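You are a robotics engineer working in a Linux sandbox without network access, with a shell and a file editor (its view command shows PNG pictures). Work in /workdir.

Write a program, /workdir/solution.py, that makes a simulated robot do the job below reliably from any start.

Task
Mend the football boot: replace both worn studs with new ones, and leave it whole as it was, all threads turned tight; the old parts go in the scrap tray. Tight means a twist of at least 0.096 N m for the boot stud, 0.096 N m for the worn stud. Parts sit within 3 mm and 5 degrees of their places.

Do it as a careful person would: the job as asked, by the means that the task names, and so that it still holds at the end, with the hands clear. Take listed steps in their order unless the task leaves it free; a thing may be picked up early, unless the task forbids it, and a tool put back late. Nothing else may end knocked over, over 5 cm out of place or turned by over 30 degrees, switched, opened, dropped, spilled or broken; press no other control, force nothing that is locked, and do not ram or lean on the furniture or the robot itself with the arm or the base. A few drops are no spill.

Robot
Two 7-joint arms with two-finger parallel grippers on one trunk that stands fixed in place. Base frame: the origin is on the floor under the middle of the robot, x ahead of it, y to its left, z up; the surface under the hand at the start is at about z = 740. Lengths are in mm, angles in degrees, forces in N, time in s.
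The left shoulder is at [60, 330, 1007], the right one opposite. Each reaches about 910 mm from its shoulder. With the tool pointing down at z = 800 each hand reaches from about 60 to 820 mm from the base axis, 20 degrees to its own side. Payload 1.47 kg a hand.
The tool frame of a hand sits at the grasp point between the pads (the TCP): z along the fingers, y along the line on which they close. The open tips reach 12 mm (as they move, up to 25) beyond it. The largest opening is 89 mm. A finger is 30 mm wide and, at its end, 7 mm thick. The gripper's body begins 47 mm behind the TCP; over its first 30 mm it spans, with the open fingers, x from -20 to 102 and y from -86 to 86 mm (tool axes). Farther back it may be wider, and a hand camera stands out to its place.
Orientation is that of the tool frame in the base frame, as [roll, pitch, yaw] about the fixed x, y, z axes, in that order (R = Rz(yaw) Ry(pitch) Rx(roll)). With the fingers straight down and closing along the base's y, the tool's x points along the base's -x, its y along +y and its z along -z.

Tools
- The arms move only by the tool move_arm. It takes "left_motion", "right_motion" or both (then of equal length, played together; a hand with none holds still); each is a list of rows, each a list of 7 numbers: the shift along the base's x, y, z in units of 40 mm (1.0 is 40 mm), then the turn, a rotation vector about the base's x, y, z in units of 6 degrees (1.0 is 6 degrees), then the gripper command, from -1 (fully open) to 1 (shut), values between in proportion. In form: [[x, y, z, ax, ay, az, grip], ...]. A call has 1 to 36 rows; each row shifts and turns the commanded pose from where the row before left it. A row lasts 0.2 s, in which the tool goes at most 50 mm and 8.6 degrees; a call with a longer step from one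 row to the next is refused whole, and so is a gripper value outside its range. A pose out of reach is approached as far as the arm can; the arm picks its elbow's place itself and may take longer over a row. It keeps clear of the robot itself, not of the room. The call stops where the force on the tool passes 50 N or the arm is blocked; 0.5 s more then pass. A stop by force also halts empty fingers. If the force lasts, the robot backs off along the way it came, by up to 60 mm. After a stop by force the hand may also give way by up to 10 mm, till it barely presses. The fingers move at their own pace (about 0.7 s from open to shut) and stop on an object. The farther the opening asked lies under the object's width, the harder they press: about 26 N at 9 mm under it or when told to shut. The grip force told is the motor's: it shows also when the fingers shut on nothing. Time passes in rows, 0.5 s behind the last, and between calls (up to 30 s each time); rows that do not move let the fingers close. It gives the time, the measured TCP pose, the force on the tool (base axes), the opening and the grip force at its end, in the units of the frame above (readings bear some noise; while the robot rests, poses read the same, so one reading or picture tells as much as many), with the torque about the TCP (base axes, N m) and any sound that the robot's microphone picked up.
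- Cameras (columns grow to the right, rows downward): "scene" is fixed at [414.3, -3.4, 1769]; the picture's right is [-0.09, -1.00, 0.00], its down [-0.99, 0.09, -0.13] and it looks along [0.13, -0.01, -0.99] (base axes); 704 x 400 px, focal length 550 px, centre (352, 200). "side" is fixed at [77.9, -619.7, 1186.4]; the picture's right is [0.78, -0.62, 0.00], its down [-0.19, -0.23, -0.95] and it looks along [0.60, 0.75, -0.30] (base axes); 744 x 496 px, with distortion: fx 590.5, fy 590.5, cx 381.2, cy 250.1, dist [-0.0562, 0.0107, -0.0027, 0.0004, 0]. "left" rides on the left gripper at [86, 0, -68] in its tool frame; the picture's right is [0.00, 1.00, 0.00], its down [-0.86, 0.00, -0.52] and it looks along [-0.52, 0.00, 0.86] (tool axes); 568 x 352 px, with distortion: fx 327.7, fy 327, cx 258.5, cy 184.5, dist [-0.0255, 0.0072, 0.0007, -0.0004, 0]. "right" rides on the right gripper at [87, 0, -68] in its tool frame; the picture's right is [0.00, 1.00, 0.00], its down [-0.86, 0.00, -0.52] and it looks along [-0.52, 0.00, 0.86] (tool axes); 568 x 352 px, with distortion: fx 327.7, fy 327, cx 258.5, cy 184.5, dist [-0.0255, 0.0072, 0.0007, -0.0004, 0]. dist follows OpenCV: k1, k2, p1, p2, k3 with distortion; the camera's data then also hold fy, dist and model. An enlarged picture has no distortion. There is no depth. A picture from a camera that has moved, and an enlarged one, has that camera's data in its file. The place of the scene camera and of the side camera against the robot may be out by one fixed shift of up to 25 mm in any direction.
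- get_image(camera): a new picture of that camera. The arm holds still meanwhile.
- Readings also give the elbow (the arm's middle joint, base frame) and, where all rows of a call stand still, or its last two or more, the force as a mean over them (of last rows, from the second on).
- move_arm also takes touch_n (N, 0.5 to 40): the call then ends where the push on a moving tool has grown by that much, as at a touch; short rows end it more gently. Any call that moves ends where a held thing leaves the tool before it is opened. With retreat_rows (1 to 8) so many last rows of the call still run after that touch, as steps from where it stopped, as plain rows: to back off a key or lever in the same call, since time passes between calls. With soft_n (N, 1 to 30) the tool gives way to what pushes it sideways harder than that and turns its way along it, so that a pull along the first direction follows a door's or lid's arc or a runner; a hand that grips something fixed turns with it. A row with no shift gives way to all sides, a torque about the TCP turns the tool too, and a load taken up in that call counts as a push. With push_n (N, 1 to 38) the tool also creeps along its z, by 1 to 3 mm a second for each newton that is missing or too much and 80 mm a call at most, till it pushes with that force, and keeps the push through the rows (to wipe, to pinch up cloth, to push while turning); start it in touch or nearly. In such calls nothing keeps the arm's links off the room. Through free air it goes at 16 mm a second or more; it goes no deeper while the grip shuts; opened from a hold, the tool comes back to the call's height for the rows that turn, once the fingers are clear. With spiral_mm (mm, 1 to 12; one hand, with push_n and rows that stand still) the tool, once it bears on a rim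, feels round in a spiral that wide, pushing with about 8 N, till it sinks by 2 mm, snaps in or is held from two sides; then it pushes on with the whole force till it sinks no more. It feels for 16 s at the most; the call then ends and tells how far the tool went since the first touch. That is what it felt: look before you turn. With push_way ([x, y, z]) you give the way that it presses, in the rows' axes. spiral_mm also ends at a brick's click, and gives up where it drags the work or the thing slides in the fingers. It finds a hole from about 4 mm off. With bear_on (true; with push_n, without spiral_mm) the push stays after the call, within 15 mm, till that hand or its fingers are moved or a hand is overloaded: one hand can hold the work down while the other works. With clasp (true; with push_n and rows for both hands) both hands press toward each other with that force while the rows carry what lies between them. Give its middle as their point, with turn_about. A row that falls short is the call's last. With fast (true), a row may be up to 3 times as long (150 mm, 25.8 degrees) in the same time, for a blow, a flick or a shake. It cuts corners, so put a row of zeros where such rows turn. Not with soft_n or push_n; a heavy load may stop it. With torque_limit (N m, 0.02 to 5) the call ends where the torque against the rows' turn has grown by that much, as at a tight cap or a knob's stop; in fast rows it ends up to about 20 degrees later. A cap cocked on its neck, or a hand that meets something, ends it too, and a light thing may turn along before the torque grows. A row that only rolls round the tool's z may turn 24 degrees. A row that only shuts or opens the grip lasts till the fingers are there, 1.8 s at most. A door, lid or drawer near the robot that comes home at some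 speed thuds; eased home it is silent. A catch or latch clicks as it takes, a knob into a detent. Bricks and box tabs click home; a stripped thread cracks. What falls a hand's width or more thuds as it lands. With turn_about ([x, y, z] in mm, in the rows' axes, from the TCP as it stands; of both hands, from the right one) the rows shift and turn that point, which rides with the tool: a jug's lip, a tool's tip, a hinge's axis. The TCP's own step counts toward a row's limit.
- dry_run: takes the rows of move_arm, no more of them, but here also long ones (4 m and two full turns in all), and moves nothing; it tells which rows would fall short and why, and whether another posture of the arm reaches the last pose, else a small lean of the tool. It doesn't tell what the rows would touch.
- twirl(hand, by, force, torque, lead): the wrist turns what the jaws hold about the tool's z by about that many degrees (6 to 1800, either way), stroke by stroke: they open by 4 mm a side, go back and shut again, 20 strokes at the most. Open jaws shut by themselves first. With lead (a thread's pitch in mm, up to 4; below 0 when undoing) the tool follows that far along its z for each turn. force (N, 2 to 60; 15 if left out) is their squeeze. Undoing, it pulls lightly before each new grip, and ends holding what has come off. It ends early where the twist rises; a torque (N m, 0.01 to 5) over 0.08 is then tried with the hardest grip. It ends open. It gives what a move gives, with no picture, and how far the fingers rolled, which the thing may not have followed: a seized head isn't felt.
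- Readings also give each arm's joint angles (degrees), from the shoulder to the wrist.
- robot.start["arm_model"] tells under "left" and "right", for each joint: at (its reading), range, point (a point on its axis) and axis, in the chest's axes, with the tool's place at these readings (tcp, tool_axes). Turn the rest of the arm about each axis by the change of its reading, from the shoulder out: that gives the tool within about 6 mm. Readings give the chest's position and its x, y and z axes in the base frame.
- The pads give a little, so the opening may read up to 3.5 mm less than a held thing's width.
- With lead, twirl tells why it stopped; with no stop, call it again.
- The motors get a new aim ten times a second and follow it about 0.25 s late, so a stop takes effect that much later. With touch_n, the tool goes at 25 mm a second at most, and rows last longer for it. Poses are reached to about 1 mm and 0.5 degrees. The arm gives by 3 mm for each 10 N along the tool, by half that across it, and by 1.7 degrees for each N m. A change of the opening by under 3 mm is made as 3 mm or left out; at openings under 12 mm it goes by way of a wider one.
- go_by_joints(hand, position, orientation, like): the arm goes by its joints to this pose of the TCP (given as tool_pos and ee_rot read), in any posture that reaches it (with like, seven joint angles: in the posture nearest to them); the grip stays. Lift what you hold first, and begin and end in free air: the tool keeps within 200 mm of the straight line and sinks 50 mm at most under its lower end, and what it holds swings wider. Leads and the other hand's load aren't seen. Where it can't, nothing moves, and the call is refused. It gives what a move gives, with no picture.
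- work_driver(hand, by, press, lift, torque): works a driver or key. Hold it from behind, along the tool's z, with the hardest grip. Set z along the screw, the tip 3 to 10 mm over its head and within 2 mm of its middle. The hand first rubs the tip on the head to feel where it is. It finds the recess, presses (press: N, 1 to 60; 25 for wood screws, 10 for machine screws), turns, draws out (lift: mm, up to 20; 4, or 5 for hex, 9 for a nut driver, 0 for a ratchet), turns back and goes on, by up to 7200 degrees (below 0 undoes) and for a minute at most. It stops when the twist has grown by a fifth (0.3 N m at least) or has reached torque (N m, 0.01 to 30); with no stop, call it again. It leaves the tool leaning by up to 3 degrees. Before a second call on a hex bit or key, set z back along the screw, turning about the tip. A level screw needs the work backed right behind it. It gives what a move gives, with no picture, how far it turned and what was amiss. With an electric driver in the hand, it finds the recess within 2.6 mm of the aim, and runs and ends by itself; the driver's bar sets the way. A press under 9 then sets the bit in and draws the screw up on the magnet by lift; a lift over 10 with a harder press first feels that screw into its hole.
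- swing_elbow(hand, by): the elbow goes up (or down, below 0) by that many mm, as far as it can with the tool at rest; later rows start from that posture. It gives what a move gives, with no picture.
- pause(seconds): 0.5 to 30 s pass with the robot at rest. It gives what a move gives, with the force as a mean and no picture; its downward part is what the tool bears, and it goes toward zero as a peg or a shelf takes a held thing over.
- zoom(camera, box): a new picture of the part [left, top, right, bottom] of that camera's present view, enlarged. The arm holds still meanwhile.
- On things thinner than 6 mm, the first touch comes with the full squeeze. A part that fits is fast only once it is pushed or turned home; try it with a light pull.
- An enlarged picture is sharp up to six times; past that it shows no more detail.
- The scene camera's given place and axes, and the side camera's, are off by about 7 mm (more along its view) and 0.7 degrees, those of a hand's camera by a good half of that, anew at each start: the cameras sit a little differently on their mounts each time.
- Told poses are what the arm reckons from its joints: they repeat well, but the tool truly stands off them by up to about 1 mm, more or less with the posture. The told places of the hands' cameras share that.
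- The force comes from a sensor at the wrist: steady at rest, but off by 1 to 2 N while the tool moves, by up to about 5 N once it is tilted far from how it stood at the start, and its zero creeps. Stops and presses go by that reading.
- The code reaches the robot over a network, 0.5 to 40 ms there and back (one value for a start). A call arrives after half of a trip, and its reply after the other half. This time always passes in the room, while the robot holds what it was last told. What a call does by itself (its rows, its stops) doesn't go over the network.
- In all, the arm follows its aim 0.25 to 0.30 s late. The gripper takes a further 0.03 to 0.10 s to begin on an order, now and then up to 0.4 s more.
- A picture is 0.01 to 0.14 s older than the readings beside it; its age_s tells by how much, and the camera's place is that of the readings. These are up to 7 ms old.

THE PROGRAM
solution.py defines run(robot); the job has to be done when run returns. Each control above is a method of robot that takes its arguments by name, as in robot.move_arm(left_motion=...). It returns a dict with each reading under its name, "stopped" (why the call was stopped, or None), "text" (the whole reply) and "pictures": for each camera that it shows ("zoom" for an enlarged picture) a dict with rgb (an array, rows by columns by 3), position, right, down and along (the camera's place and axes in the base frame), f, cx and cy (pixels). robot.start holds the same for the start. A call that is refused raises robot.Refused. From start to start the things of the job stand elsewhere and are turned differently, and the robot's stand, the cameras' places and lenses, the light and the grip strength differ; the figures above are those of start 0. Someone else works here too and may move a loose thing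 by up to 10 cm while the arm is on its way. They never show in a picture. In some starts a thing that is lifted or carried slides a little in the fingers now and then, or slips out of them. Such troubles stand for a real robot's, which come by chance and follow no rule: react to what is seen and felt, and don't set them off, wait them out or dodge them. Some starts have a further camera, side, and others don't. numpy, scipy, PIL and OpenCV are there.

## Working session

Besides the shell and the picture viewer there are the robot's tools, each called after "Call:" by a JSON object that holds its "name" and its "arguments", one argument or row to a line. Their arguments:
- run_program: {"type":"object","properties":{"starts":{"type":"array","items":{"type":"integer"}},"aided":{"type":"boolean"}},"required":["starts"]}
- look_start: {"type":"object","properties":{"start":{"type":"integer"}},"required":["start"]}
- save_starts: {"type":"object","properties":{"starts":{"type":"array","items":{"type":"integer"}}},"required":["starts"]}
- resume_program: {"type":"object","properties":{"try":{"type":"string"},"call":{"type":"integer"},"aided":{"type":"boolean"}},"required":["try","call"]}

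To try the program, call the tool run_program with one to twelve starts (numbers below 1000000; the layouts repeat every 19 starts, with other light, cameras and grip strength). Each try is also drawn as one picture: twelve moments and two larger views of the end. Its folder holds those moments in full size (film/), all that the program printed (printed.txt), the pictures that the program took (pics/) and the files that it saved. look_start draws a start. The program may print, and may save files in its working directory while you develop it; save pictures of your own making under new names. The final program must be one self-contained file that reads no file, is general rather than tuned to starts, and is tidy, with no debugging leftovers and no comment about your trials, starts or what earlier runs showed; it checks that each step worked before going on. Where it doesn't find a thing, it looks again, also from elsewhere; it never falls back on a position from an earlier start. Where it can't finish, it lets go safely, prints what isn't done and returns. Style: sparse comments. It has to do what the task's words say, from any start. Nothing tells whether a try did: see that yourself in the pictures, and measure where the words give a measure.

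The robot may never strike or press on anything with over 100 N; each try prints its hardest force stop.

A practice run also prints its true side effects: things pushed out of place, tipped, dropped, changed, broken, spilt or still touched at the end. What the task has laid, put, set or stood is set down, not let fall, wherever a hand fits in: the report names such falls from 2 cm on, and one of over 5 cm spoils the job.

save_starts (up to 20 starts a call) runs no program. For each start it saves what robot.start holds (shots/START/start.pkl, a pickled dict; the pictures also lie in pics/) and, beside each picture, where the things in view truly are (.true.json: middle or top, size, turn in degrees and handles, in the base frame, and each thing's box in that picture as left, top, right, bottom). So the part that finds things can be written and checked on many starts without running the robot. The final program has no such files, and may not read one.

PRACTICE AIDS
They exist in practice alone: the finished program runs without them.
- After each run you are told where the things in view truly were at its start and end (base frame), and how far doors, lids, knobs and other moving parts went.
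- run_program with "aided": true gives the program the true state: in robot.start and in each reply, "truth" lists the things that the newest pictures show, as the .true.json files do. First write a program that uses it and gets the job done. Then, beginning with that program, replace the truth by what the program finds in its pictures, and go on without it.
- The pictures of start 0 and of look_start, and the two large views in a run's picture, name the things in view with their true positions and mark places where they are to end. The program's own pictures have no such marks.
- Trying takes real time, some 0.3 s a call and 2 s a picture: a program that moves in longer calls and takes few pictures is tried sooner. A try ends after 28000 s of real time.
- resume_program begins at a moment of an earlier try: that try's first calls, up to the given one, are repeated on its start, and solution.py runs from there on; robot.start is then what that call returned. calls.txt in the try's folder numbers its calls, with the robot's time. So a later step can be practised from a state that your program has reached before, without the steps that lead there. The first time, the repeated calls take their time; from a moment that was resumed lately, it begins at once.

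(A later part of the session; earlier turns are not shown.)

View /workdir/v/a.png

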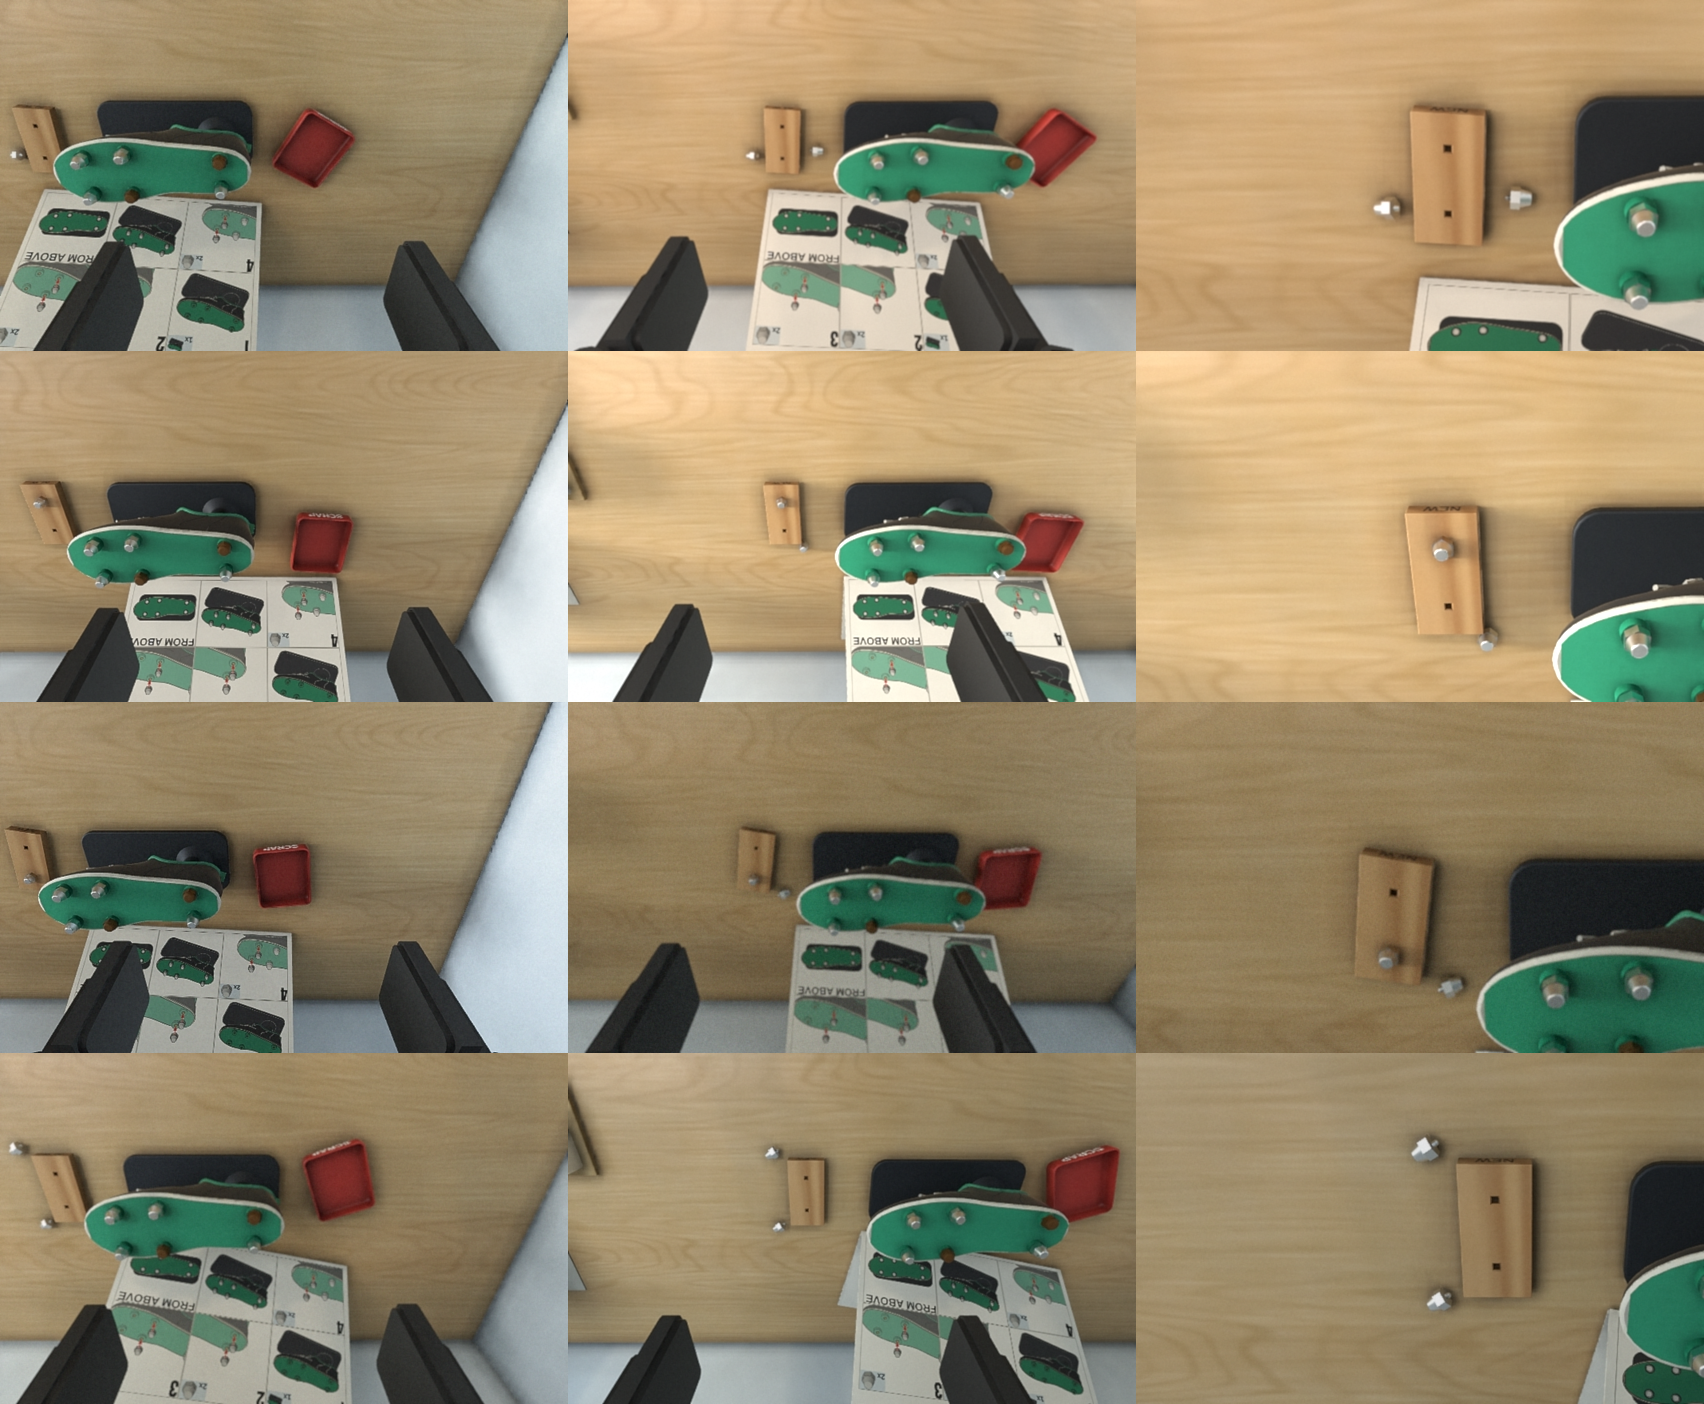

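View /workdir/v/b.png

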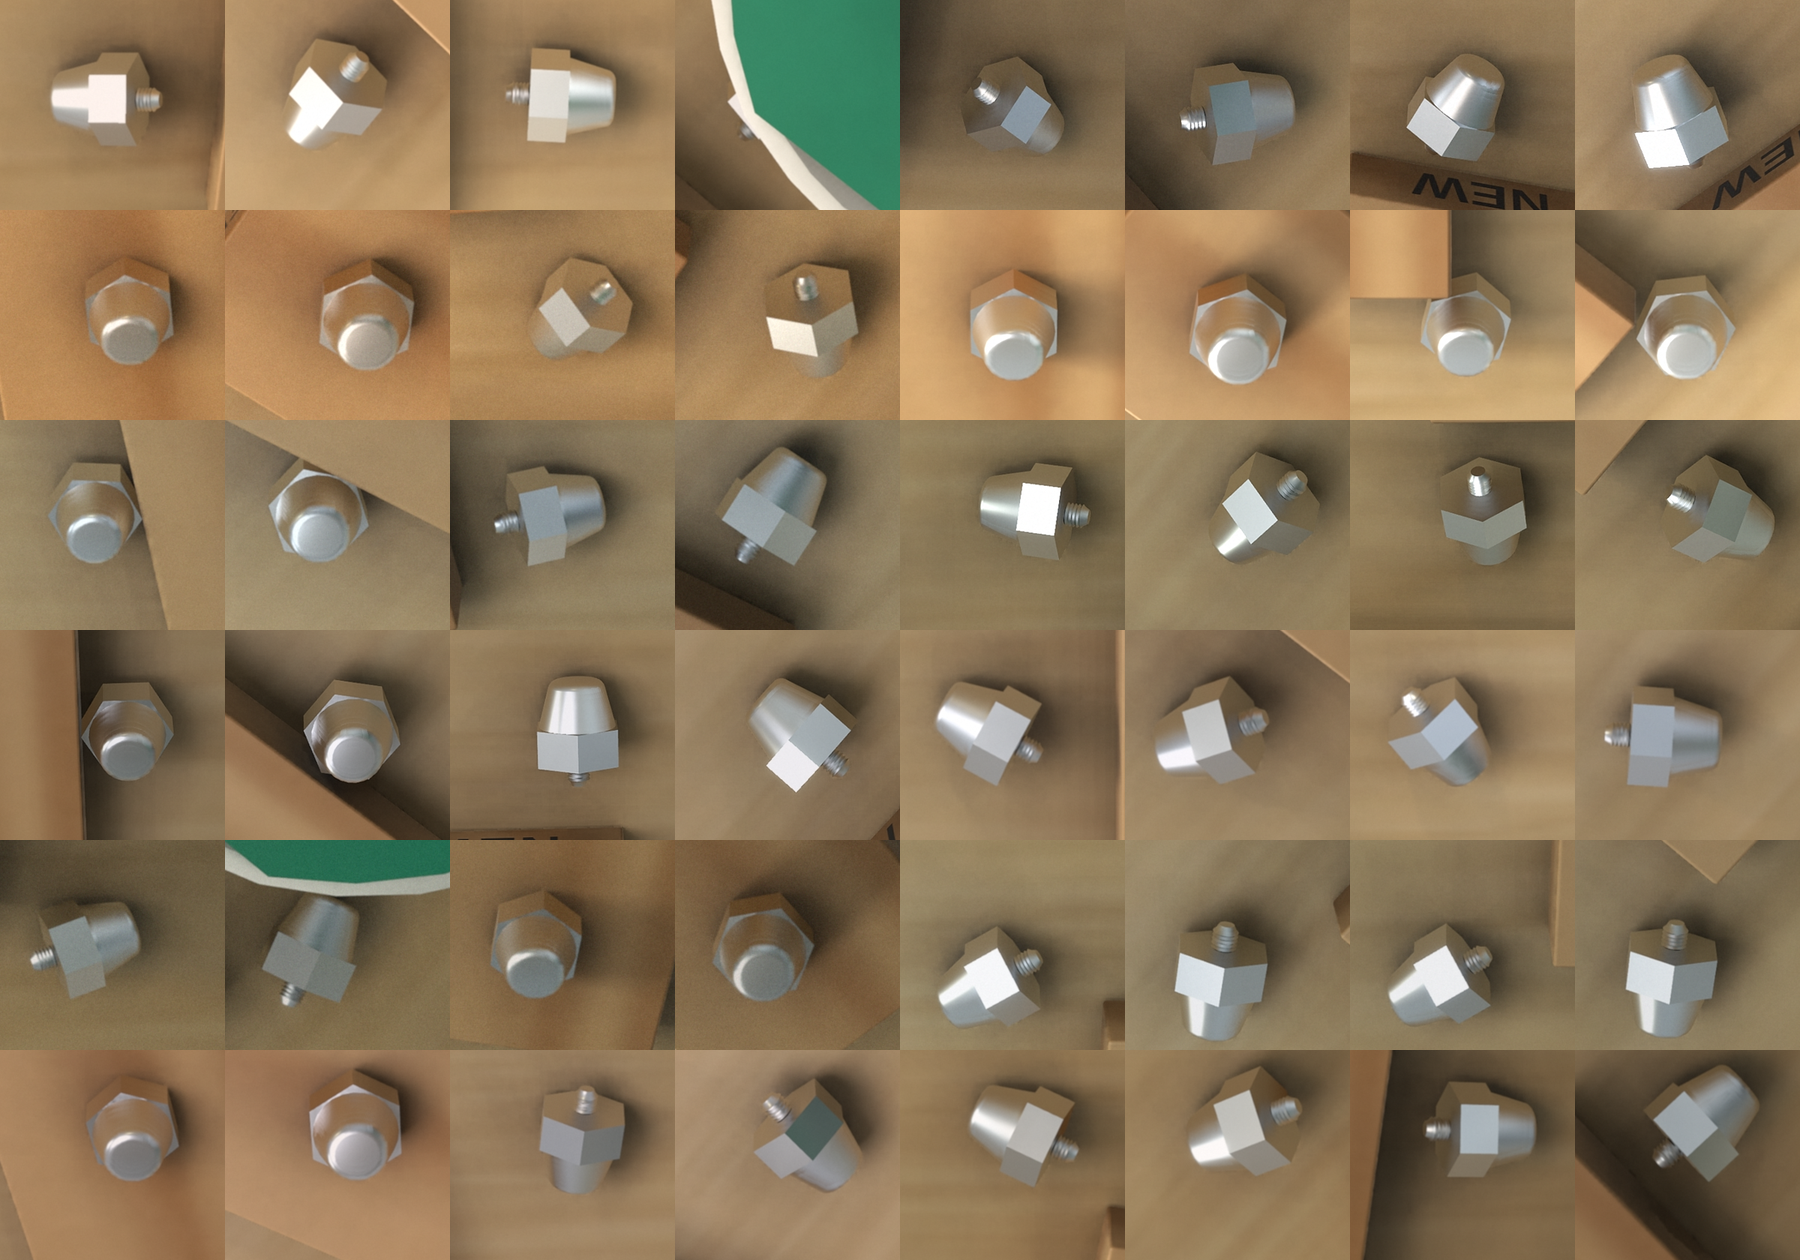

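```bash
cd /workdir; ls; cat xlib.py; cat e7.py
```

```text
e1.py
e2.py
e3.py
e4.py
e5.py
e6.py
e7.py
mont.py
pics
pr.sh
runs
shots
solution.py
start0
summ.py
v
xlib.py
import numpy as np, time, pickle
from PIL import Image
from scipy.spatial.transform import Rotation as Rot
def rv(v): return Rot.from_rotvec(np.radians(np.asarray(v,float))).as_matrix()
DOWN=np.diag([-1.,1,-1])
def Rz(a): return rv([0,0,a])
def gcmd(gap): return float(np.clip(1-2*gap/88.9,-1,1))
class X:
    def __init__(s,robot):
        s.r=robot; s.last=robot.start; s.grip={'left':-1.,'right':-1.}; s.n=0
        for h in s.grip:
            if s.last[h+'_finger_force']>3: s.grip[h]=1.
            else: s.grip[h]=gcmd(s.last[h+'_finger_gap'])
    def call(s,name,**k):
        r=getattr(s.r,name)(**k)
        if 'left_tool_pos' in r: s.last=r
        return r
    def pose(s,h):
        return np.array(s.last[h+'_tool_pos'],float),Rot.from_euler('xyz',s.last[h+'_ee_rot'],degrees=True).as_matrix()
    def rows(s,h,p,R,grip=None,step=40,turn=8):
        p0,R0=s.pose(h)
        if grip is not None: s.grip[h]=grip
        d=np.asarray(p,float)-p0; w=np.degrees(Rot.from_matrix(R@R0.T).as_rotvec())
        n=int(max(1,np.ceil(np.linalg.norm(d)/step),np.ceil(np.linalg.norm(w)/turn)))
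        return [[*(d/n/40),*(w/n/6),s.grip[h]]]*n
    def go(s,h,p,R=None,grip=None,step=40,turn=8,**k):
        if R is None: R=s.pose(h)[1]
        rows=s.rows(h,p,R,grip,step,turn)
        rows=[[float(v) for v in r] for r in rows]
        for i in range(0,len(rows),36):
            r=s.call('move_arm',**{h+'_motion':rows[i:i+36]},**k)
            if r['stopped']: break
        return r
    def by(s,h,d,**k):
        return s.go(h,s.pose(h)[0]+d,**k)
    def g(s,h,grip):
        s.grip[h]=grip
        return s.call('move_arm',**{h+'_motion':[[0,0,0,0,0,0,grip]]})
    def say(s,h,tag='',r=None):
        L=s.last
        print(tag,'t',L['t'],L[h+'_tool_pos'],L[h+'_ee_rot'],'F',L[h+'_contact_force'],'M',L[h+'_moment'],'gap',L[h+'_finger_gap'],L[h+'_finger_force'],'q',L[h+'_joint angles'],'STOP',L['stopped'])
        std=('t:','left_','right_','chest ','left joints','right joints')
        for l in (r or L)['text'].split('\n'):
            if not l.startswith(std): print('     >',l)
    def truth(s,names=('stud',)):
        r=s.r.get_image(camera='side')
        for t in r.get('truth',[]):
            if any(n in t['name'] for n in names): print('    T',t['name'],t.get('centre'),t.get('yaw'),t.get('tilt'))
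    def cam(s,c):
        p=dict(s.r.start['pictures'][c]) if c in s.r.start.get('pictures',{}) and c in('side','scene') else None
        if p is None: p=s.r.get_image(camera=c)['pictures'][c]
        return p
    def zoomat(s,c,P,size,name):
        p=s.cam(c); d=np.asarray(P,float)-p['position']; z=d@p['along']
        u=p['cx']+p['f']*(d@p['right'])/z; v=p['cy']+p['f']*(d@p['down'])/z
        H,W=p['rgb'].shape[:2]; w=p['f']*size/z/2; hh=w*H/W
        box=[int(max(0,u-w)),int(max(0,v-hh)),int(min(W,u+w)),int(min(H,v+hh))]
        q=s.r.zoom(camera=c,box=box)['pictures']['zoom']
        s.n+=1
        Image.fromarray(q['rgb']).save(f'z{s.n:02d}_{name}.png')
        pickle.dump((q,{k:v for k,v in s.last.items() if k!='pictures'}),open(f'z{s.n:02d}_{name}.pkl','wb'))
        return q
def run(robot):
    x=X(robot)
    mount={}
    for h in ('left','right'):
        c=robot.start['pictures'][h]; p,R=x.pose(h)
        mount[h]=(R.T@(c['position']-p),R.T@np.array([c['right'],c['down'],c['along']]).T,c)
    T={}
    def note(r):
        for t in r.get('truth',[]): T[(t['name'],tuple(t.get('centre',t.get('top'))))]=t
    note(robot.start)
    D={'start':{k:v for k,v in robot.start.items() if k!='pictures'},'mount':{h:(m[0],m[1],{k:v for k,v in m[2].items() if k!='rgb'}) for h,m in mount.items()},'shots':[]}
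    def shot(h,name,box=None,P=None,size=None):
        if box is None:
            p,R=x.pose(h); c=mount[h][2]; d=(R@mount[h][1]).T@(np.asarray(P,float)-p-R@mount[h][0])
            u=c['cx']+c['f']*d[0]/d[2]; v=c['cy']+c['f']*d[1]/d[2]; w=max(47.4,c['f']*size/d[2]/2); hh=w*352/568
            u=np.clip(u,w,568-w); v=np.clip(v,hh,352-hh)
            box=[int(u-w),int(v-hh),int(u+w),int(v+hh)]
        r=robot.zoom(camera=h,box=box); note(r)
        D['shots'].append(dict(h=h,name=name,pic=r['pictures']['zoom'],P=P,read={k:v for k,v in x.last.items() if k.startswith(h)}))
    def both(pl,pr):
        a=x.rows('left',pl,DOWN); b=x.rows('right',pr,DOWN); n=max(len(a),len(b))
        f=lambda r:[[float(v*len(r)/n) for v in r[0][:6]]+[-1]]*n
        x.call('move_arm',left_motion=f(a),right_motion=f(b))
    both([480,150,1200],[480,-150,1200])
    for h in ('left','right'): shot(h,'survey',[0,0,568,352])
    shot('right','survey2',P=[620,-250,745],size=480)
    both([340,250,900],[340,-250,900])
    for h in ('left','right'): shot(h,'fingers',[70,140,450,352])
    both([380,380,1050],[450,-250,1000])
    loose=[k[1] for k in T if k[0]=='boot stud' and k[1][2]<800]
    on=sorted([k[1] for k in T if 'stud'==k[0][-4:] and k[1][2]>800],key=lambda c:c[1])
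    for c in loose:
        c=np.array(c)
        for yaw,back in ((0,50),(-50,20)):
            R=Rz(yaw)@DOWN
            x.go('right',[*(c+R[:,0]*back+[-10,0,0])[:2],950],R); shot('right','loose',P=c,size=70)
    x.go('right',x.pose('right')[0]*[1,1,0]+[0,0,980],DOWN)
    c=np.array(min(on[:2]))
    for yaw in (0,-100,-200):
        x.go('right',[c[0],c[1],955],Rz(yaw)@DOWN); shot('right','cal',P=c,size=45)
    x.go('right',[420,-330,1050])
    c=np.array(min(on[-2:]))
    x.go('left',[c[0],c[1],1000])
    for yaw in (0,100,200):
        x.go('left',[c[0],c[1],950],Rz(yaw)@DOWN); shot('left','cal',P=c,size=45)
    D['truth']=list(T.values())
    pickle.dump(D,open('data.pkl','wb'))
    print(len(D['shots']),len(loose))
```

```bash
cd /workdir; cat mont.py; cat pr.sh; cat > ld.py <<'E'
import pickle,glob,numpy as np,cv2
from scipy.spatial.transform import Rotation as Rot
SS=[0,1,2,3,4,5,8,9,11,15,17,18]
def load(s): return pickle.load(open(f'/workdir/runs/010_start{s}/data.pkl','rb'))
def pose(read,h): return np.array(read[h+'_tool_pos'],float),Rot.from_euler('xyz',read[h+'_ee_rot'],degrees=True).as_matrix()
def save(name,ims,cols,scale=1):
    h=max(i.shape[0] for i in ims); w=max(i.shape[1] for i in ims)
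    rows=(len(ims)+cols-1)//cols
    o=np.zeros((rows*h,cols*w,3),np.uint8)
    for k,i in enumerate(ims):
        if i.ndim==2: i=np.dstack([i]*3)
        o[k//cols*h:k//cols*h+i.shape[0],k%cols*w:k%cols*w+i.shape[1]]=i
    if scale!=1: o=cv2.resize(o,None,fx=scale,fy=scale,interpolation=cv2.INTER_AREA)
    cv2.imwrite(f'/workdir/v/{name}.png',o[...,::-1])
E
python -c "
from ld import *
ims=[]
for s in [0,1,2,3]:
    D=load(s)
    for sh in D['shots']:
        if sh['name']=='fingers': ims.append(sh['pic']['rgb']); print(s,sh['h'],sh['pic']['rgb'].shape,sh['pic']['f'],sh['pic']['cx'],sh['pic']['cy'],D['mount'][sh['h']][0].round(2), D['mount'][sh['h']][2]['f'],D['mount'][sh['h']][2]['cx'],D['mount'][sh['h']][2]['cy'])
save('a',ims,2,0.9)
print(D['mount']['left'][1]); print(D['start']['arm_model']['left'])
"
```

```text
import sys,glob
from PIL import Image,ImageDraw
def mont(files,cols=3,out='v/a.png',scale=1.0):
    ims=[Image.open(f).convert('RGB') for f in files]
    ims=[i.resize((int(i.width*scale),int(i.height*scale)),Image.LANCZOS) for i in ims]
    w=max(i.width for i in ims);h=max(i.height for i in ims)
    M=Image.new('RGB',(w*min(cols,len(ims)),h*((len(ims)+cols-1)//cols)))
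    for k,i in enumerate(ims):
        ImageDraw.Draw(i).text((4,2),'/'.join(files[k].split('/')[-2:]),fill=(255,0,255))
        M.paste(i,(k%cols*w,k//cols*h))
    M.save(out)
if __name__=='__main__':
    mont(sys.argv[3:],int(sys.argv[1]),scale=float(sys.argv[2]))
d=${1:-$(ls -d runs/* | tail -1)}
grep -v '     > stopped in' $d/printed.txt | sed 's/ q \[.*STOP/ STOP/' | cut -c1-${2:-170}
0 left (351, 568, 3) 483.9 281.3 83.3 [ 87.    0.  -68.2] 327.7 258.5 184.5
0 right (351, 568, 3) 483.9 281.3 83.3 [ 86.8   -0.85 -67.3 ] 327.7 258.5 184.5
1 left (351, 568, 3) 483.9 281.3 83.3 [ 86.3   -0.21 -68.  ] 327.7 258.5 184.5
1 right (351, 568, 3) 483.9 281.3 83.3 [ 85.9    0.35 -67.3 ] 327.7 258.5 184.5
2 left (351, 568, 3) 483.9 281.3 83.3 [ 86.5   -0.47 -68.1 ] 327.7 258.5 184.5
2 right (351, 568, 3) 483.9 281.3 83.3 [ 8.57e+01 -7.00e-02 -6.74e+01] 327.7 258.5 184.5
3 left (351, 568, 3) 483.9 281.3 83.3 [ 87.    -0.35 -67.9 ] 327.7 258.5 184.5
3 right (351, 568, 3) 483.9 281.3 83.3 [ 86.   -0.8 -67. ] 327.7 258.5 184.5
[[-2.45330651e-04 -8.56302710e-01 -5.16497468e-01]
 [ 1.00000109e+00  8.05471817e-04 -1.90146058e-03]
 [ 2.00000000e-03 -5.16500000e-01  8.56300000e-01]]
{'at': [62.27, -25.7, -22.83, 107.75, -9.72, 96.06, -139.48], 'range': [[-175.0, 175.0], [-116.0, 118.0], [-175.0, 175.0], [-3.0, 181.0], [-175.0, 175.0], [-95.0, 178.0], [-175.0, 175.0]], 'point': [[60.0, 330.0, 0.0], [60.0, 330.0, 0.0], [0.9, 442.5, 264.0], [39.2, 413.3, 285.0], [300.7, 207.6, 397.2], [300.7, 207.6, 397.2], [358.6, 158.2, 300.3]], 'axis': [[0.0, 0.0, -1.0], [0.8851, 0.4653, 0.0], [0.2018, -0.3838, -0.9011], [0.6531, 0.7383, -0.1682], [-0.7567, 0.6452, -0.1059], [0.6488, 0.7609, -0.0003], [-0.0001, 0.0005, 1.0]], 'slides': [False, False, False, False, False, False, False], 'tcp': [358.6, 158.2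, 150.5], 'tool_axes': [[-1.0, -0.0011, -0.0001], [-0.0011, 1.0, -0.0005], [0.0001, -0.0005, -1.0]]}
```

View /workdir/v/a.png

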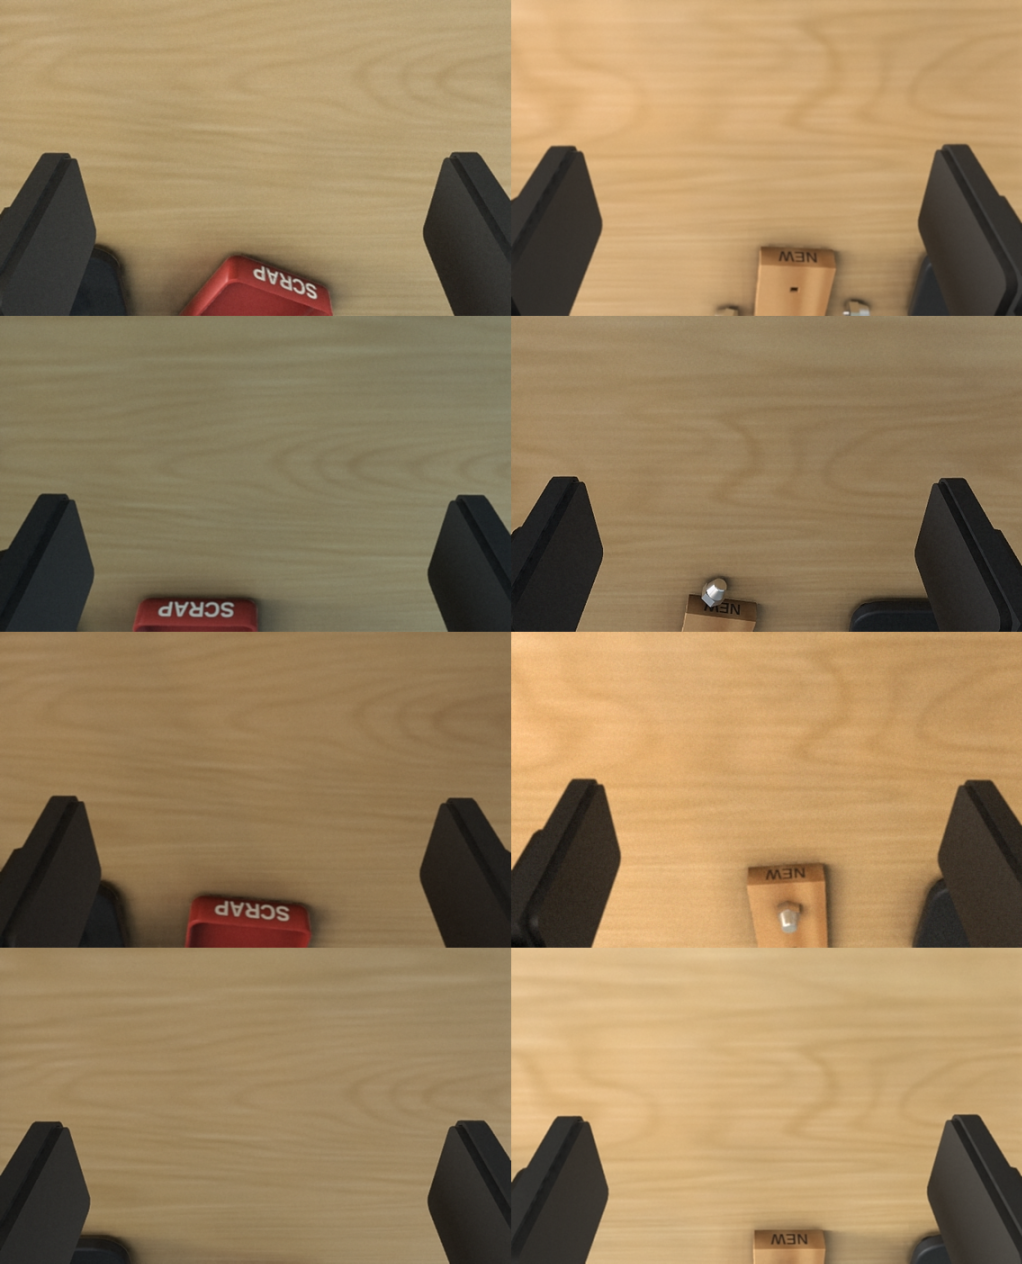

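```bash
cd /workdir; cat summ.py | head -30; python - <<'E'
from ld import *
import json
for s in range(19):
    T={}
    for f in glob.glob(f'shots/{s}/pics/*.true.json'):
        j=json.load(open(f)); j=j if isinstance(j,list) else j.get('things',j)
        for t in j: T[(t['name'],tuple(t.get('centre',t.get('top'))))]=t
    if s==0: print([ {k:v for k,v in t.items() if k!='box'} for t in T.values()][:14])
    o=[]
    for (n,c),t in T.items():
        if n=='boot stud' and c[2]<800: o.append(f"S{tuple(int(v) for v in c)} y{t.get('yaw'):.0f} t{t.get('tilt',0):.0f}")
        elif 'stud' not in n or 'block' in n: o.append(f"{n[-5:]}{tuple(int(v) for v in c[:2])} {t.get('yaw'):.0f}")
    print(s,' | '.join(sorted(o)))
E
```

```text
import json,pickle,sys,glob,numpy as np
for s in range(19):
    T={}
    for c in ['scene','side','left','right']:
        try: d=json.load(open(f'shots/{s}/pics/000_{c}.true.json'))
        except: continue
        for t in d['things']:
            T[(t['name'],tuple(t.get('centre',t.get('top'))))]=t
    st=pickle.load(open(f'shots/{s}/start.pkl','rb'))
    print('START',s,st['left_tool_pos'],st['right_tool_pos'],list(st['pictures']),st['chest position'])
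    for k,t in sorted(T.items()):
        print('   ',k,t['size'],t['yaw'],t.get('tilt'),t.get('foot_top_z'))
[{'name': 'boot stud', 'centre': [647.0, -283.0, 749.0], 'size': [20.0, 17.0, 23.0], 'yaw': -146.0, 'tilt': 106, 'foot_top_z': [733.0, 764.0]}, {'name': 'boot stud', 'centre': [629.0, 98.0, 899.0], 'size': [20.0, 17.0, 23.0], 'yaw': -90.0, 'tilt': 0, 'foot_top_z': [888.0, 911.0]}, {'name': 'boot stud', 'centre': [577.0, -27.0, 899.0], 'size': [20.0, 17.0, 23.0], 'yaw': -90.0, 'tilt': 0, 'foot_top_z': [888.0, 911.0]}, {'name': 'boot stud', 'centre': [638.0, -168.0, 748.0], 'size': [20.0, 17.0, 23.0], 'yaw': -4.0, 'tilt': 90, 'foot_top_z': [740.0, 757.0]}, {'name': 'boot stud', 'centre': [584.0, -83.0, 899.0], 'size': [20.0, 17.0, 23.0], 'yaw': -90.0, 'tilt': 0, 'foot_top_z': [888.0, 911.0]}, {'name': 'boot stud', 'centre': [640.0, -83.0, 899.0], 'size': [20.0, 17.0, 23.0], 'yaw': -90.0, 'tilt': 0, 'foot_top_z': [888.0, 911.0]}, {'name': 'worn stud', 'centre': [586.0, 98.0, 896.0], 'size': [20.0, 17.0, 18.0], 'yaw': -90.0, 'tilt': 0, 'foot_top_z': [888.0, 905.0]}, {'name': 'worn stud', 'centre': [639.0, -27.0, 896.0], 'size': [20.0, 17.0, 18.0], 'yaw': -90.0, 'tilt': 0, 'foot_top_z': [888.0, 905.0]}, {'name': 'scrap tray', 'top': [635.0, 245.0, 744.0], 'size': [90.0, 110.0], 'yaw': -120.0}, {'name': 'football boot', 'centre': [608.0, 1.0, 816.0], 'size': [278.0, 120.0, 152.0], 'yaw': -90.0, 'tilt': 0, 'foot_top_z': [740.0, 892.0]}]
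0  boot(608, 1) -90 |  tray(635, 245) -120 | S(638, -168, 748) y-4 t90 | S(647, -283, 749) y-146 t106
1  tray(649, 202) -91 | S(581, -288, 748) y-119 t90 | S(712, -246, 749) y-73 t106
2  boot(608, 1) -90 |  tray(634, 242) -98 | S(572, -234, 764) y96 t0 | S(688, -192, 749) y51 t106 | block(602, -231) -84
3  boot(658, 1) -90 |  tray(722, 261) -94 | S(628, -230, 764) y90 t0 | S(728, -197, 751) y-164 t0 | block(658, -230) -90
4  boot(608, 1) -90 |  tray(668, 209) -92 | S(587, -300, 751) y58 t0 | S(629, -196, 749) y-174 t106
5  tray(689, 226) -68 | S(597, -199, 749) y-155 t106 | S(742, -298, 749) y-57 t106
6  tray(634, 314) -109 | S(638, -243, 749) y-155 t106 | S(688, -185, 764) y91 t0
7  boot(658, 51) -90 |  tray(695, 310) -116 | S(540, -193, 749) y90 t106 | S(682, -201, 764) y84 t0
8  tray(584, 292) -84 | S(519, -166, 749) y-114 t106 | S(600, -144, 751) y2 t0
9  boot(608, 1) -90 |  tray(605, 245) -108 |  tray(605, 245) -108 | S(492, -190, 748) y125 t90 | S(612, -284, 749) y2 t106
10  boot(608, 1) -90 |  tray(607, 263) -95 | S(499, -252, 749) y-90 t106 | S(638, -237, 764) y100 t0 | block(609, -242) -80
11  boot(658, -49) -90 |  tray(688, 190) -84 | S(685, -277, 764) y80 t0 | S(726, -226, 749) y41 t106 | block(656, -272) -100
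12  boot(608, -49) -90 |  tray(657, 222) -80 | S(525, -307, 748) y-87 t90 | S(576, -290, 764) y89 t0
13  boot(608, -49) -90 |  tray(597, 230) -74 |  tray(597, 230) -74 | S(537, -332, 749) y-18 t106 | S(603, -340, 749) y-19 t106
14  boot(608, 51) -90 |  tray(600, 339) -82 | S(511, -216, 749) y82 t106 | S(628, -179, 764) y94 t0 | block(598, -181) -86
15  boot(608, 51) -90 |  tray(594, 291) -70 | S(539, -234, 748) y33 t90 | S(676, -232, 748) y-146 t90 | block(608, -180) -90
16  boot(608, 1) -90 |  tray(608, 211) -85 |  tray(608, 211) -85 | S(620, -197, 749) y-10 t106 | S(656, -259, 764) y88 t0
17  boot(608, 1) -90 |  tray(649, 251) -64 |  tray(649, 251) -64 | S(569, -187, 748) y-97 t90 | S(575, -265, 764) y104 t0
18  boot(658, -99) -90 |  tray(660, 195) -111 | S(581, -375, 749) y-174 t106 | S(637, -282, 749) y-10 t106
```

```bash
cd /workdir; python - <<'E'
from ld import *
ims=[]
for s in [0,3]:
    D=load(s)
    for sh in D['shots']:
        if sh['name'].startswith('survey'): ims.append(sh['pic']['rgb'])
save('a',ims,3,1)
E
```

```text
(no output)
```

View /workdir/v/a.png

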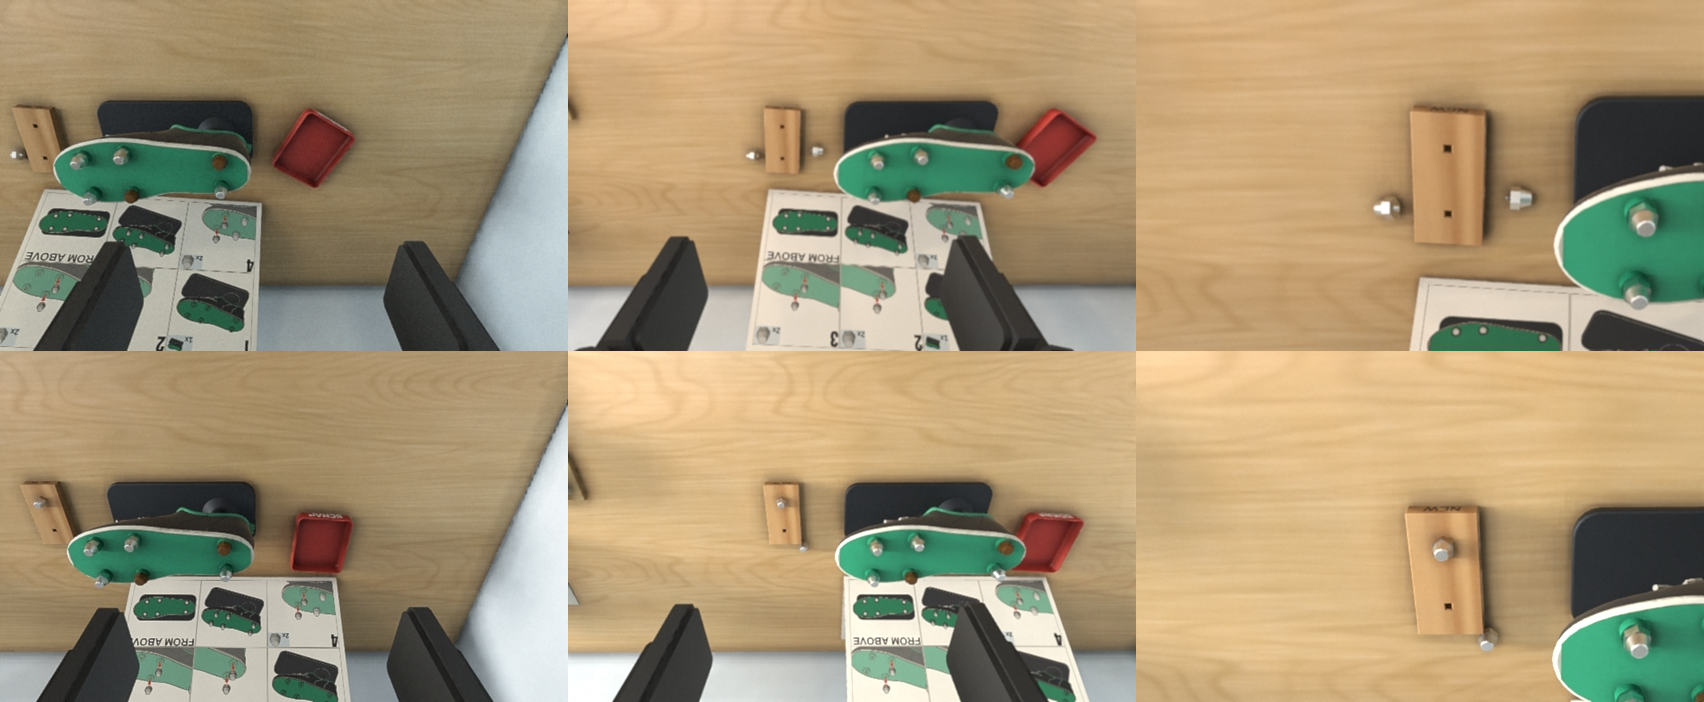

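```bash
cd /workdir; cat >> ld.py <<'E'
def proj(p,P):
    d=np.asarray(P,float)-p['position']; z=d@np.array(p['along'])
    return np.stack([p['cx']+p['f']*(d@np.array(p['right']))/z,p['cy']+p['f']*(d@np.array(p['down']))/z],-1)
def ortho(p,z,x0,x1,y0,y1,res=1):
    X,Y=np.meshgrid(np.arange(x1,x0,-res),np.arange(y1,y0,-res),indexing='ij')
    uv=proj(p,np.stack([X,Y,np.full(X.shape,z)],-1)).astype('f4')
    return cv2.remap(p['rgb'],uv[...,0]-.5,uv[...,1]-.5,cv2.INTER_LINEAR)
E
python - <<'E'
from ld import *
D=load(0); ims=[]
sv=[sh for sh in D['shots'] if sh['name']=='survey']
for sh,z in ((sv[1],886),(sv[0],886),(sv[1],750)):
    o=ortho(sh['pic'],z,508,708,-179,181,.5).copy()
    for k in range(0,720,40): o[:,k]=o[:,k]*.7+70
    for k in range(0,400,40): o[k]=o[k]*.7+70
    ims.append(o)
import pickle
st=pickle.load(open('shots/0/start.pkl','rb'))
im=st['pictures']['side']['rgb']; uv=proj(st['pictures']['side'],[608,0,816]).astype(int)
ims.append(cv2.resize(im[uv[1]-70:uv[1]+90,uv[0]-130:uv[0]+158],(720,400),interpolation=cv2.INTER_CUBIC))
save('a',ims,2,1)
E
```

```text
(no output)
```

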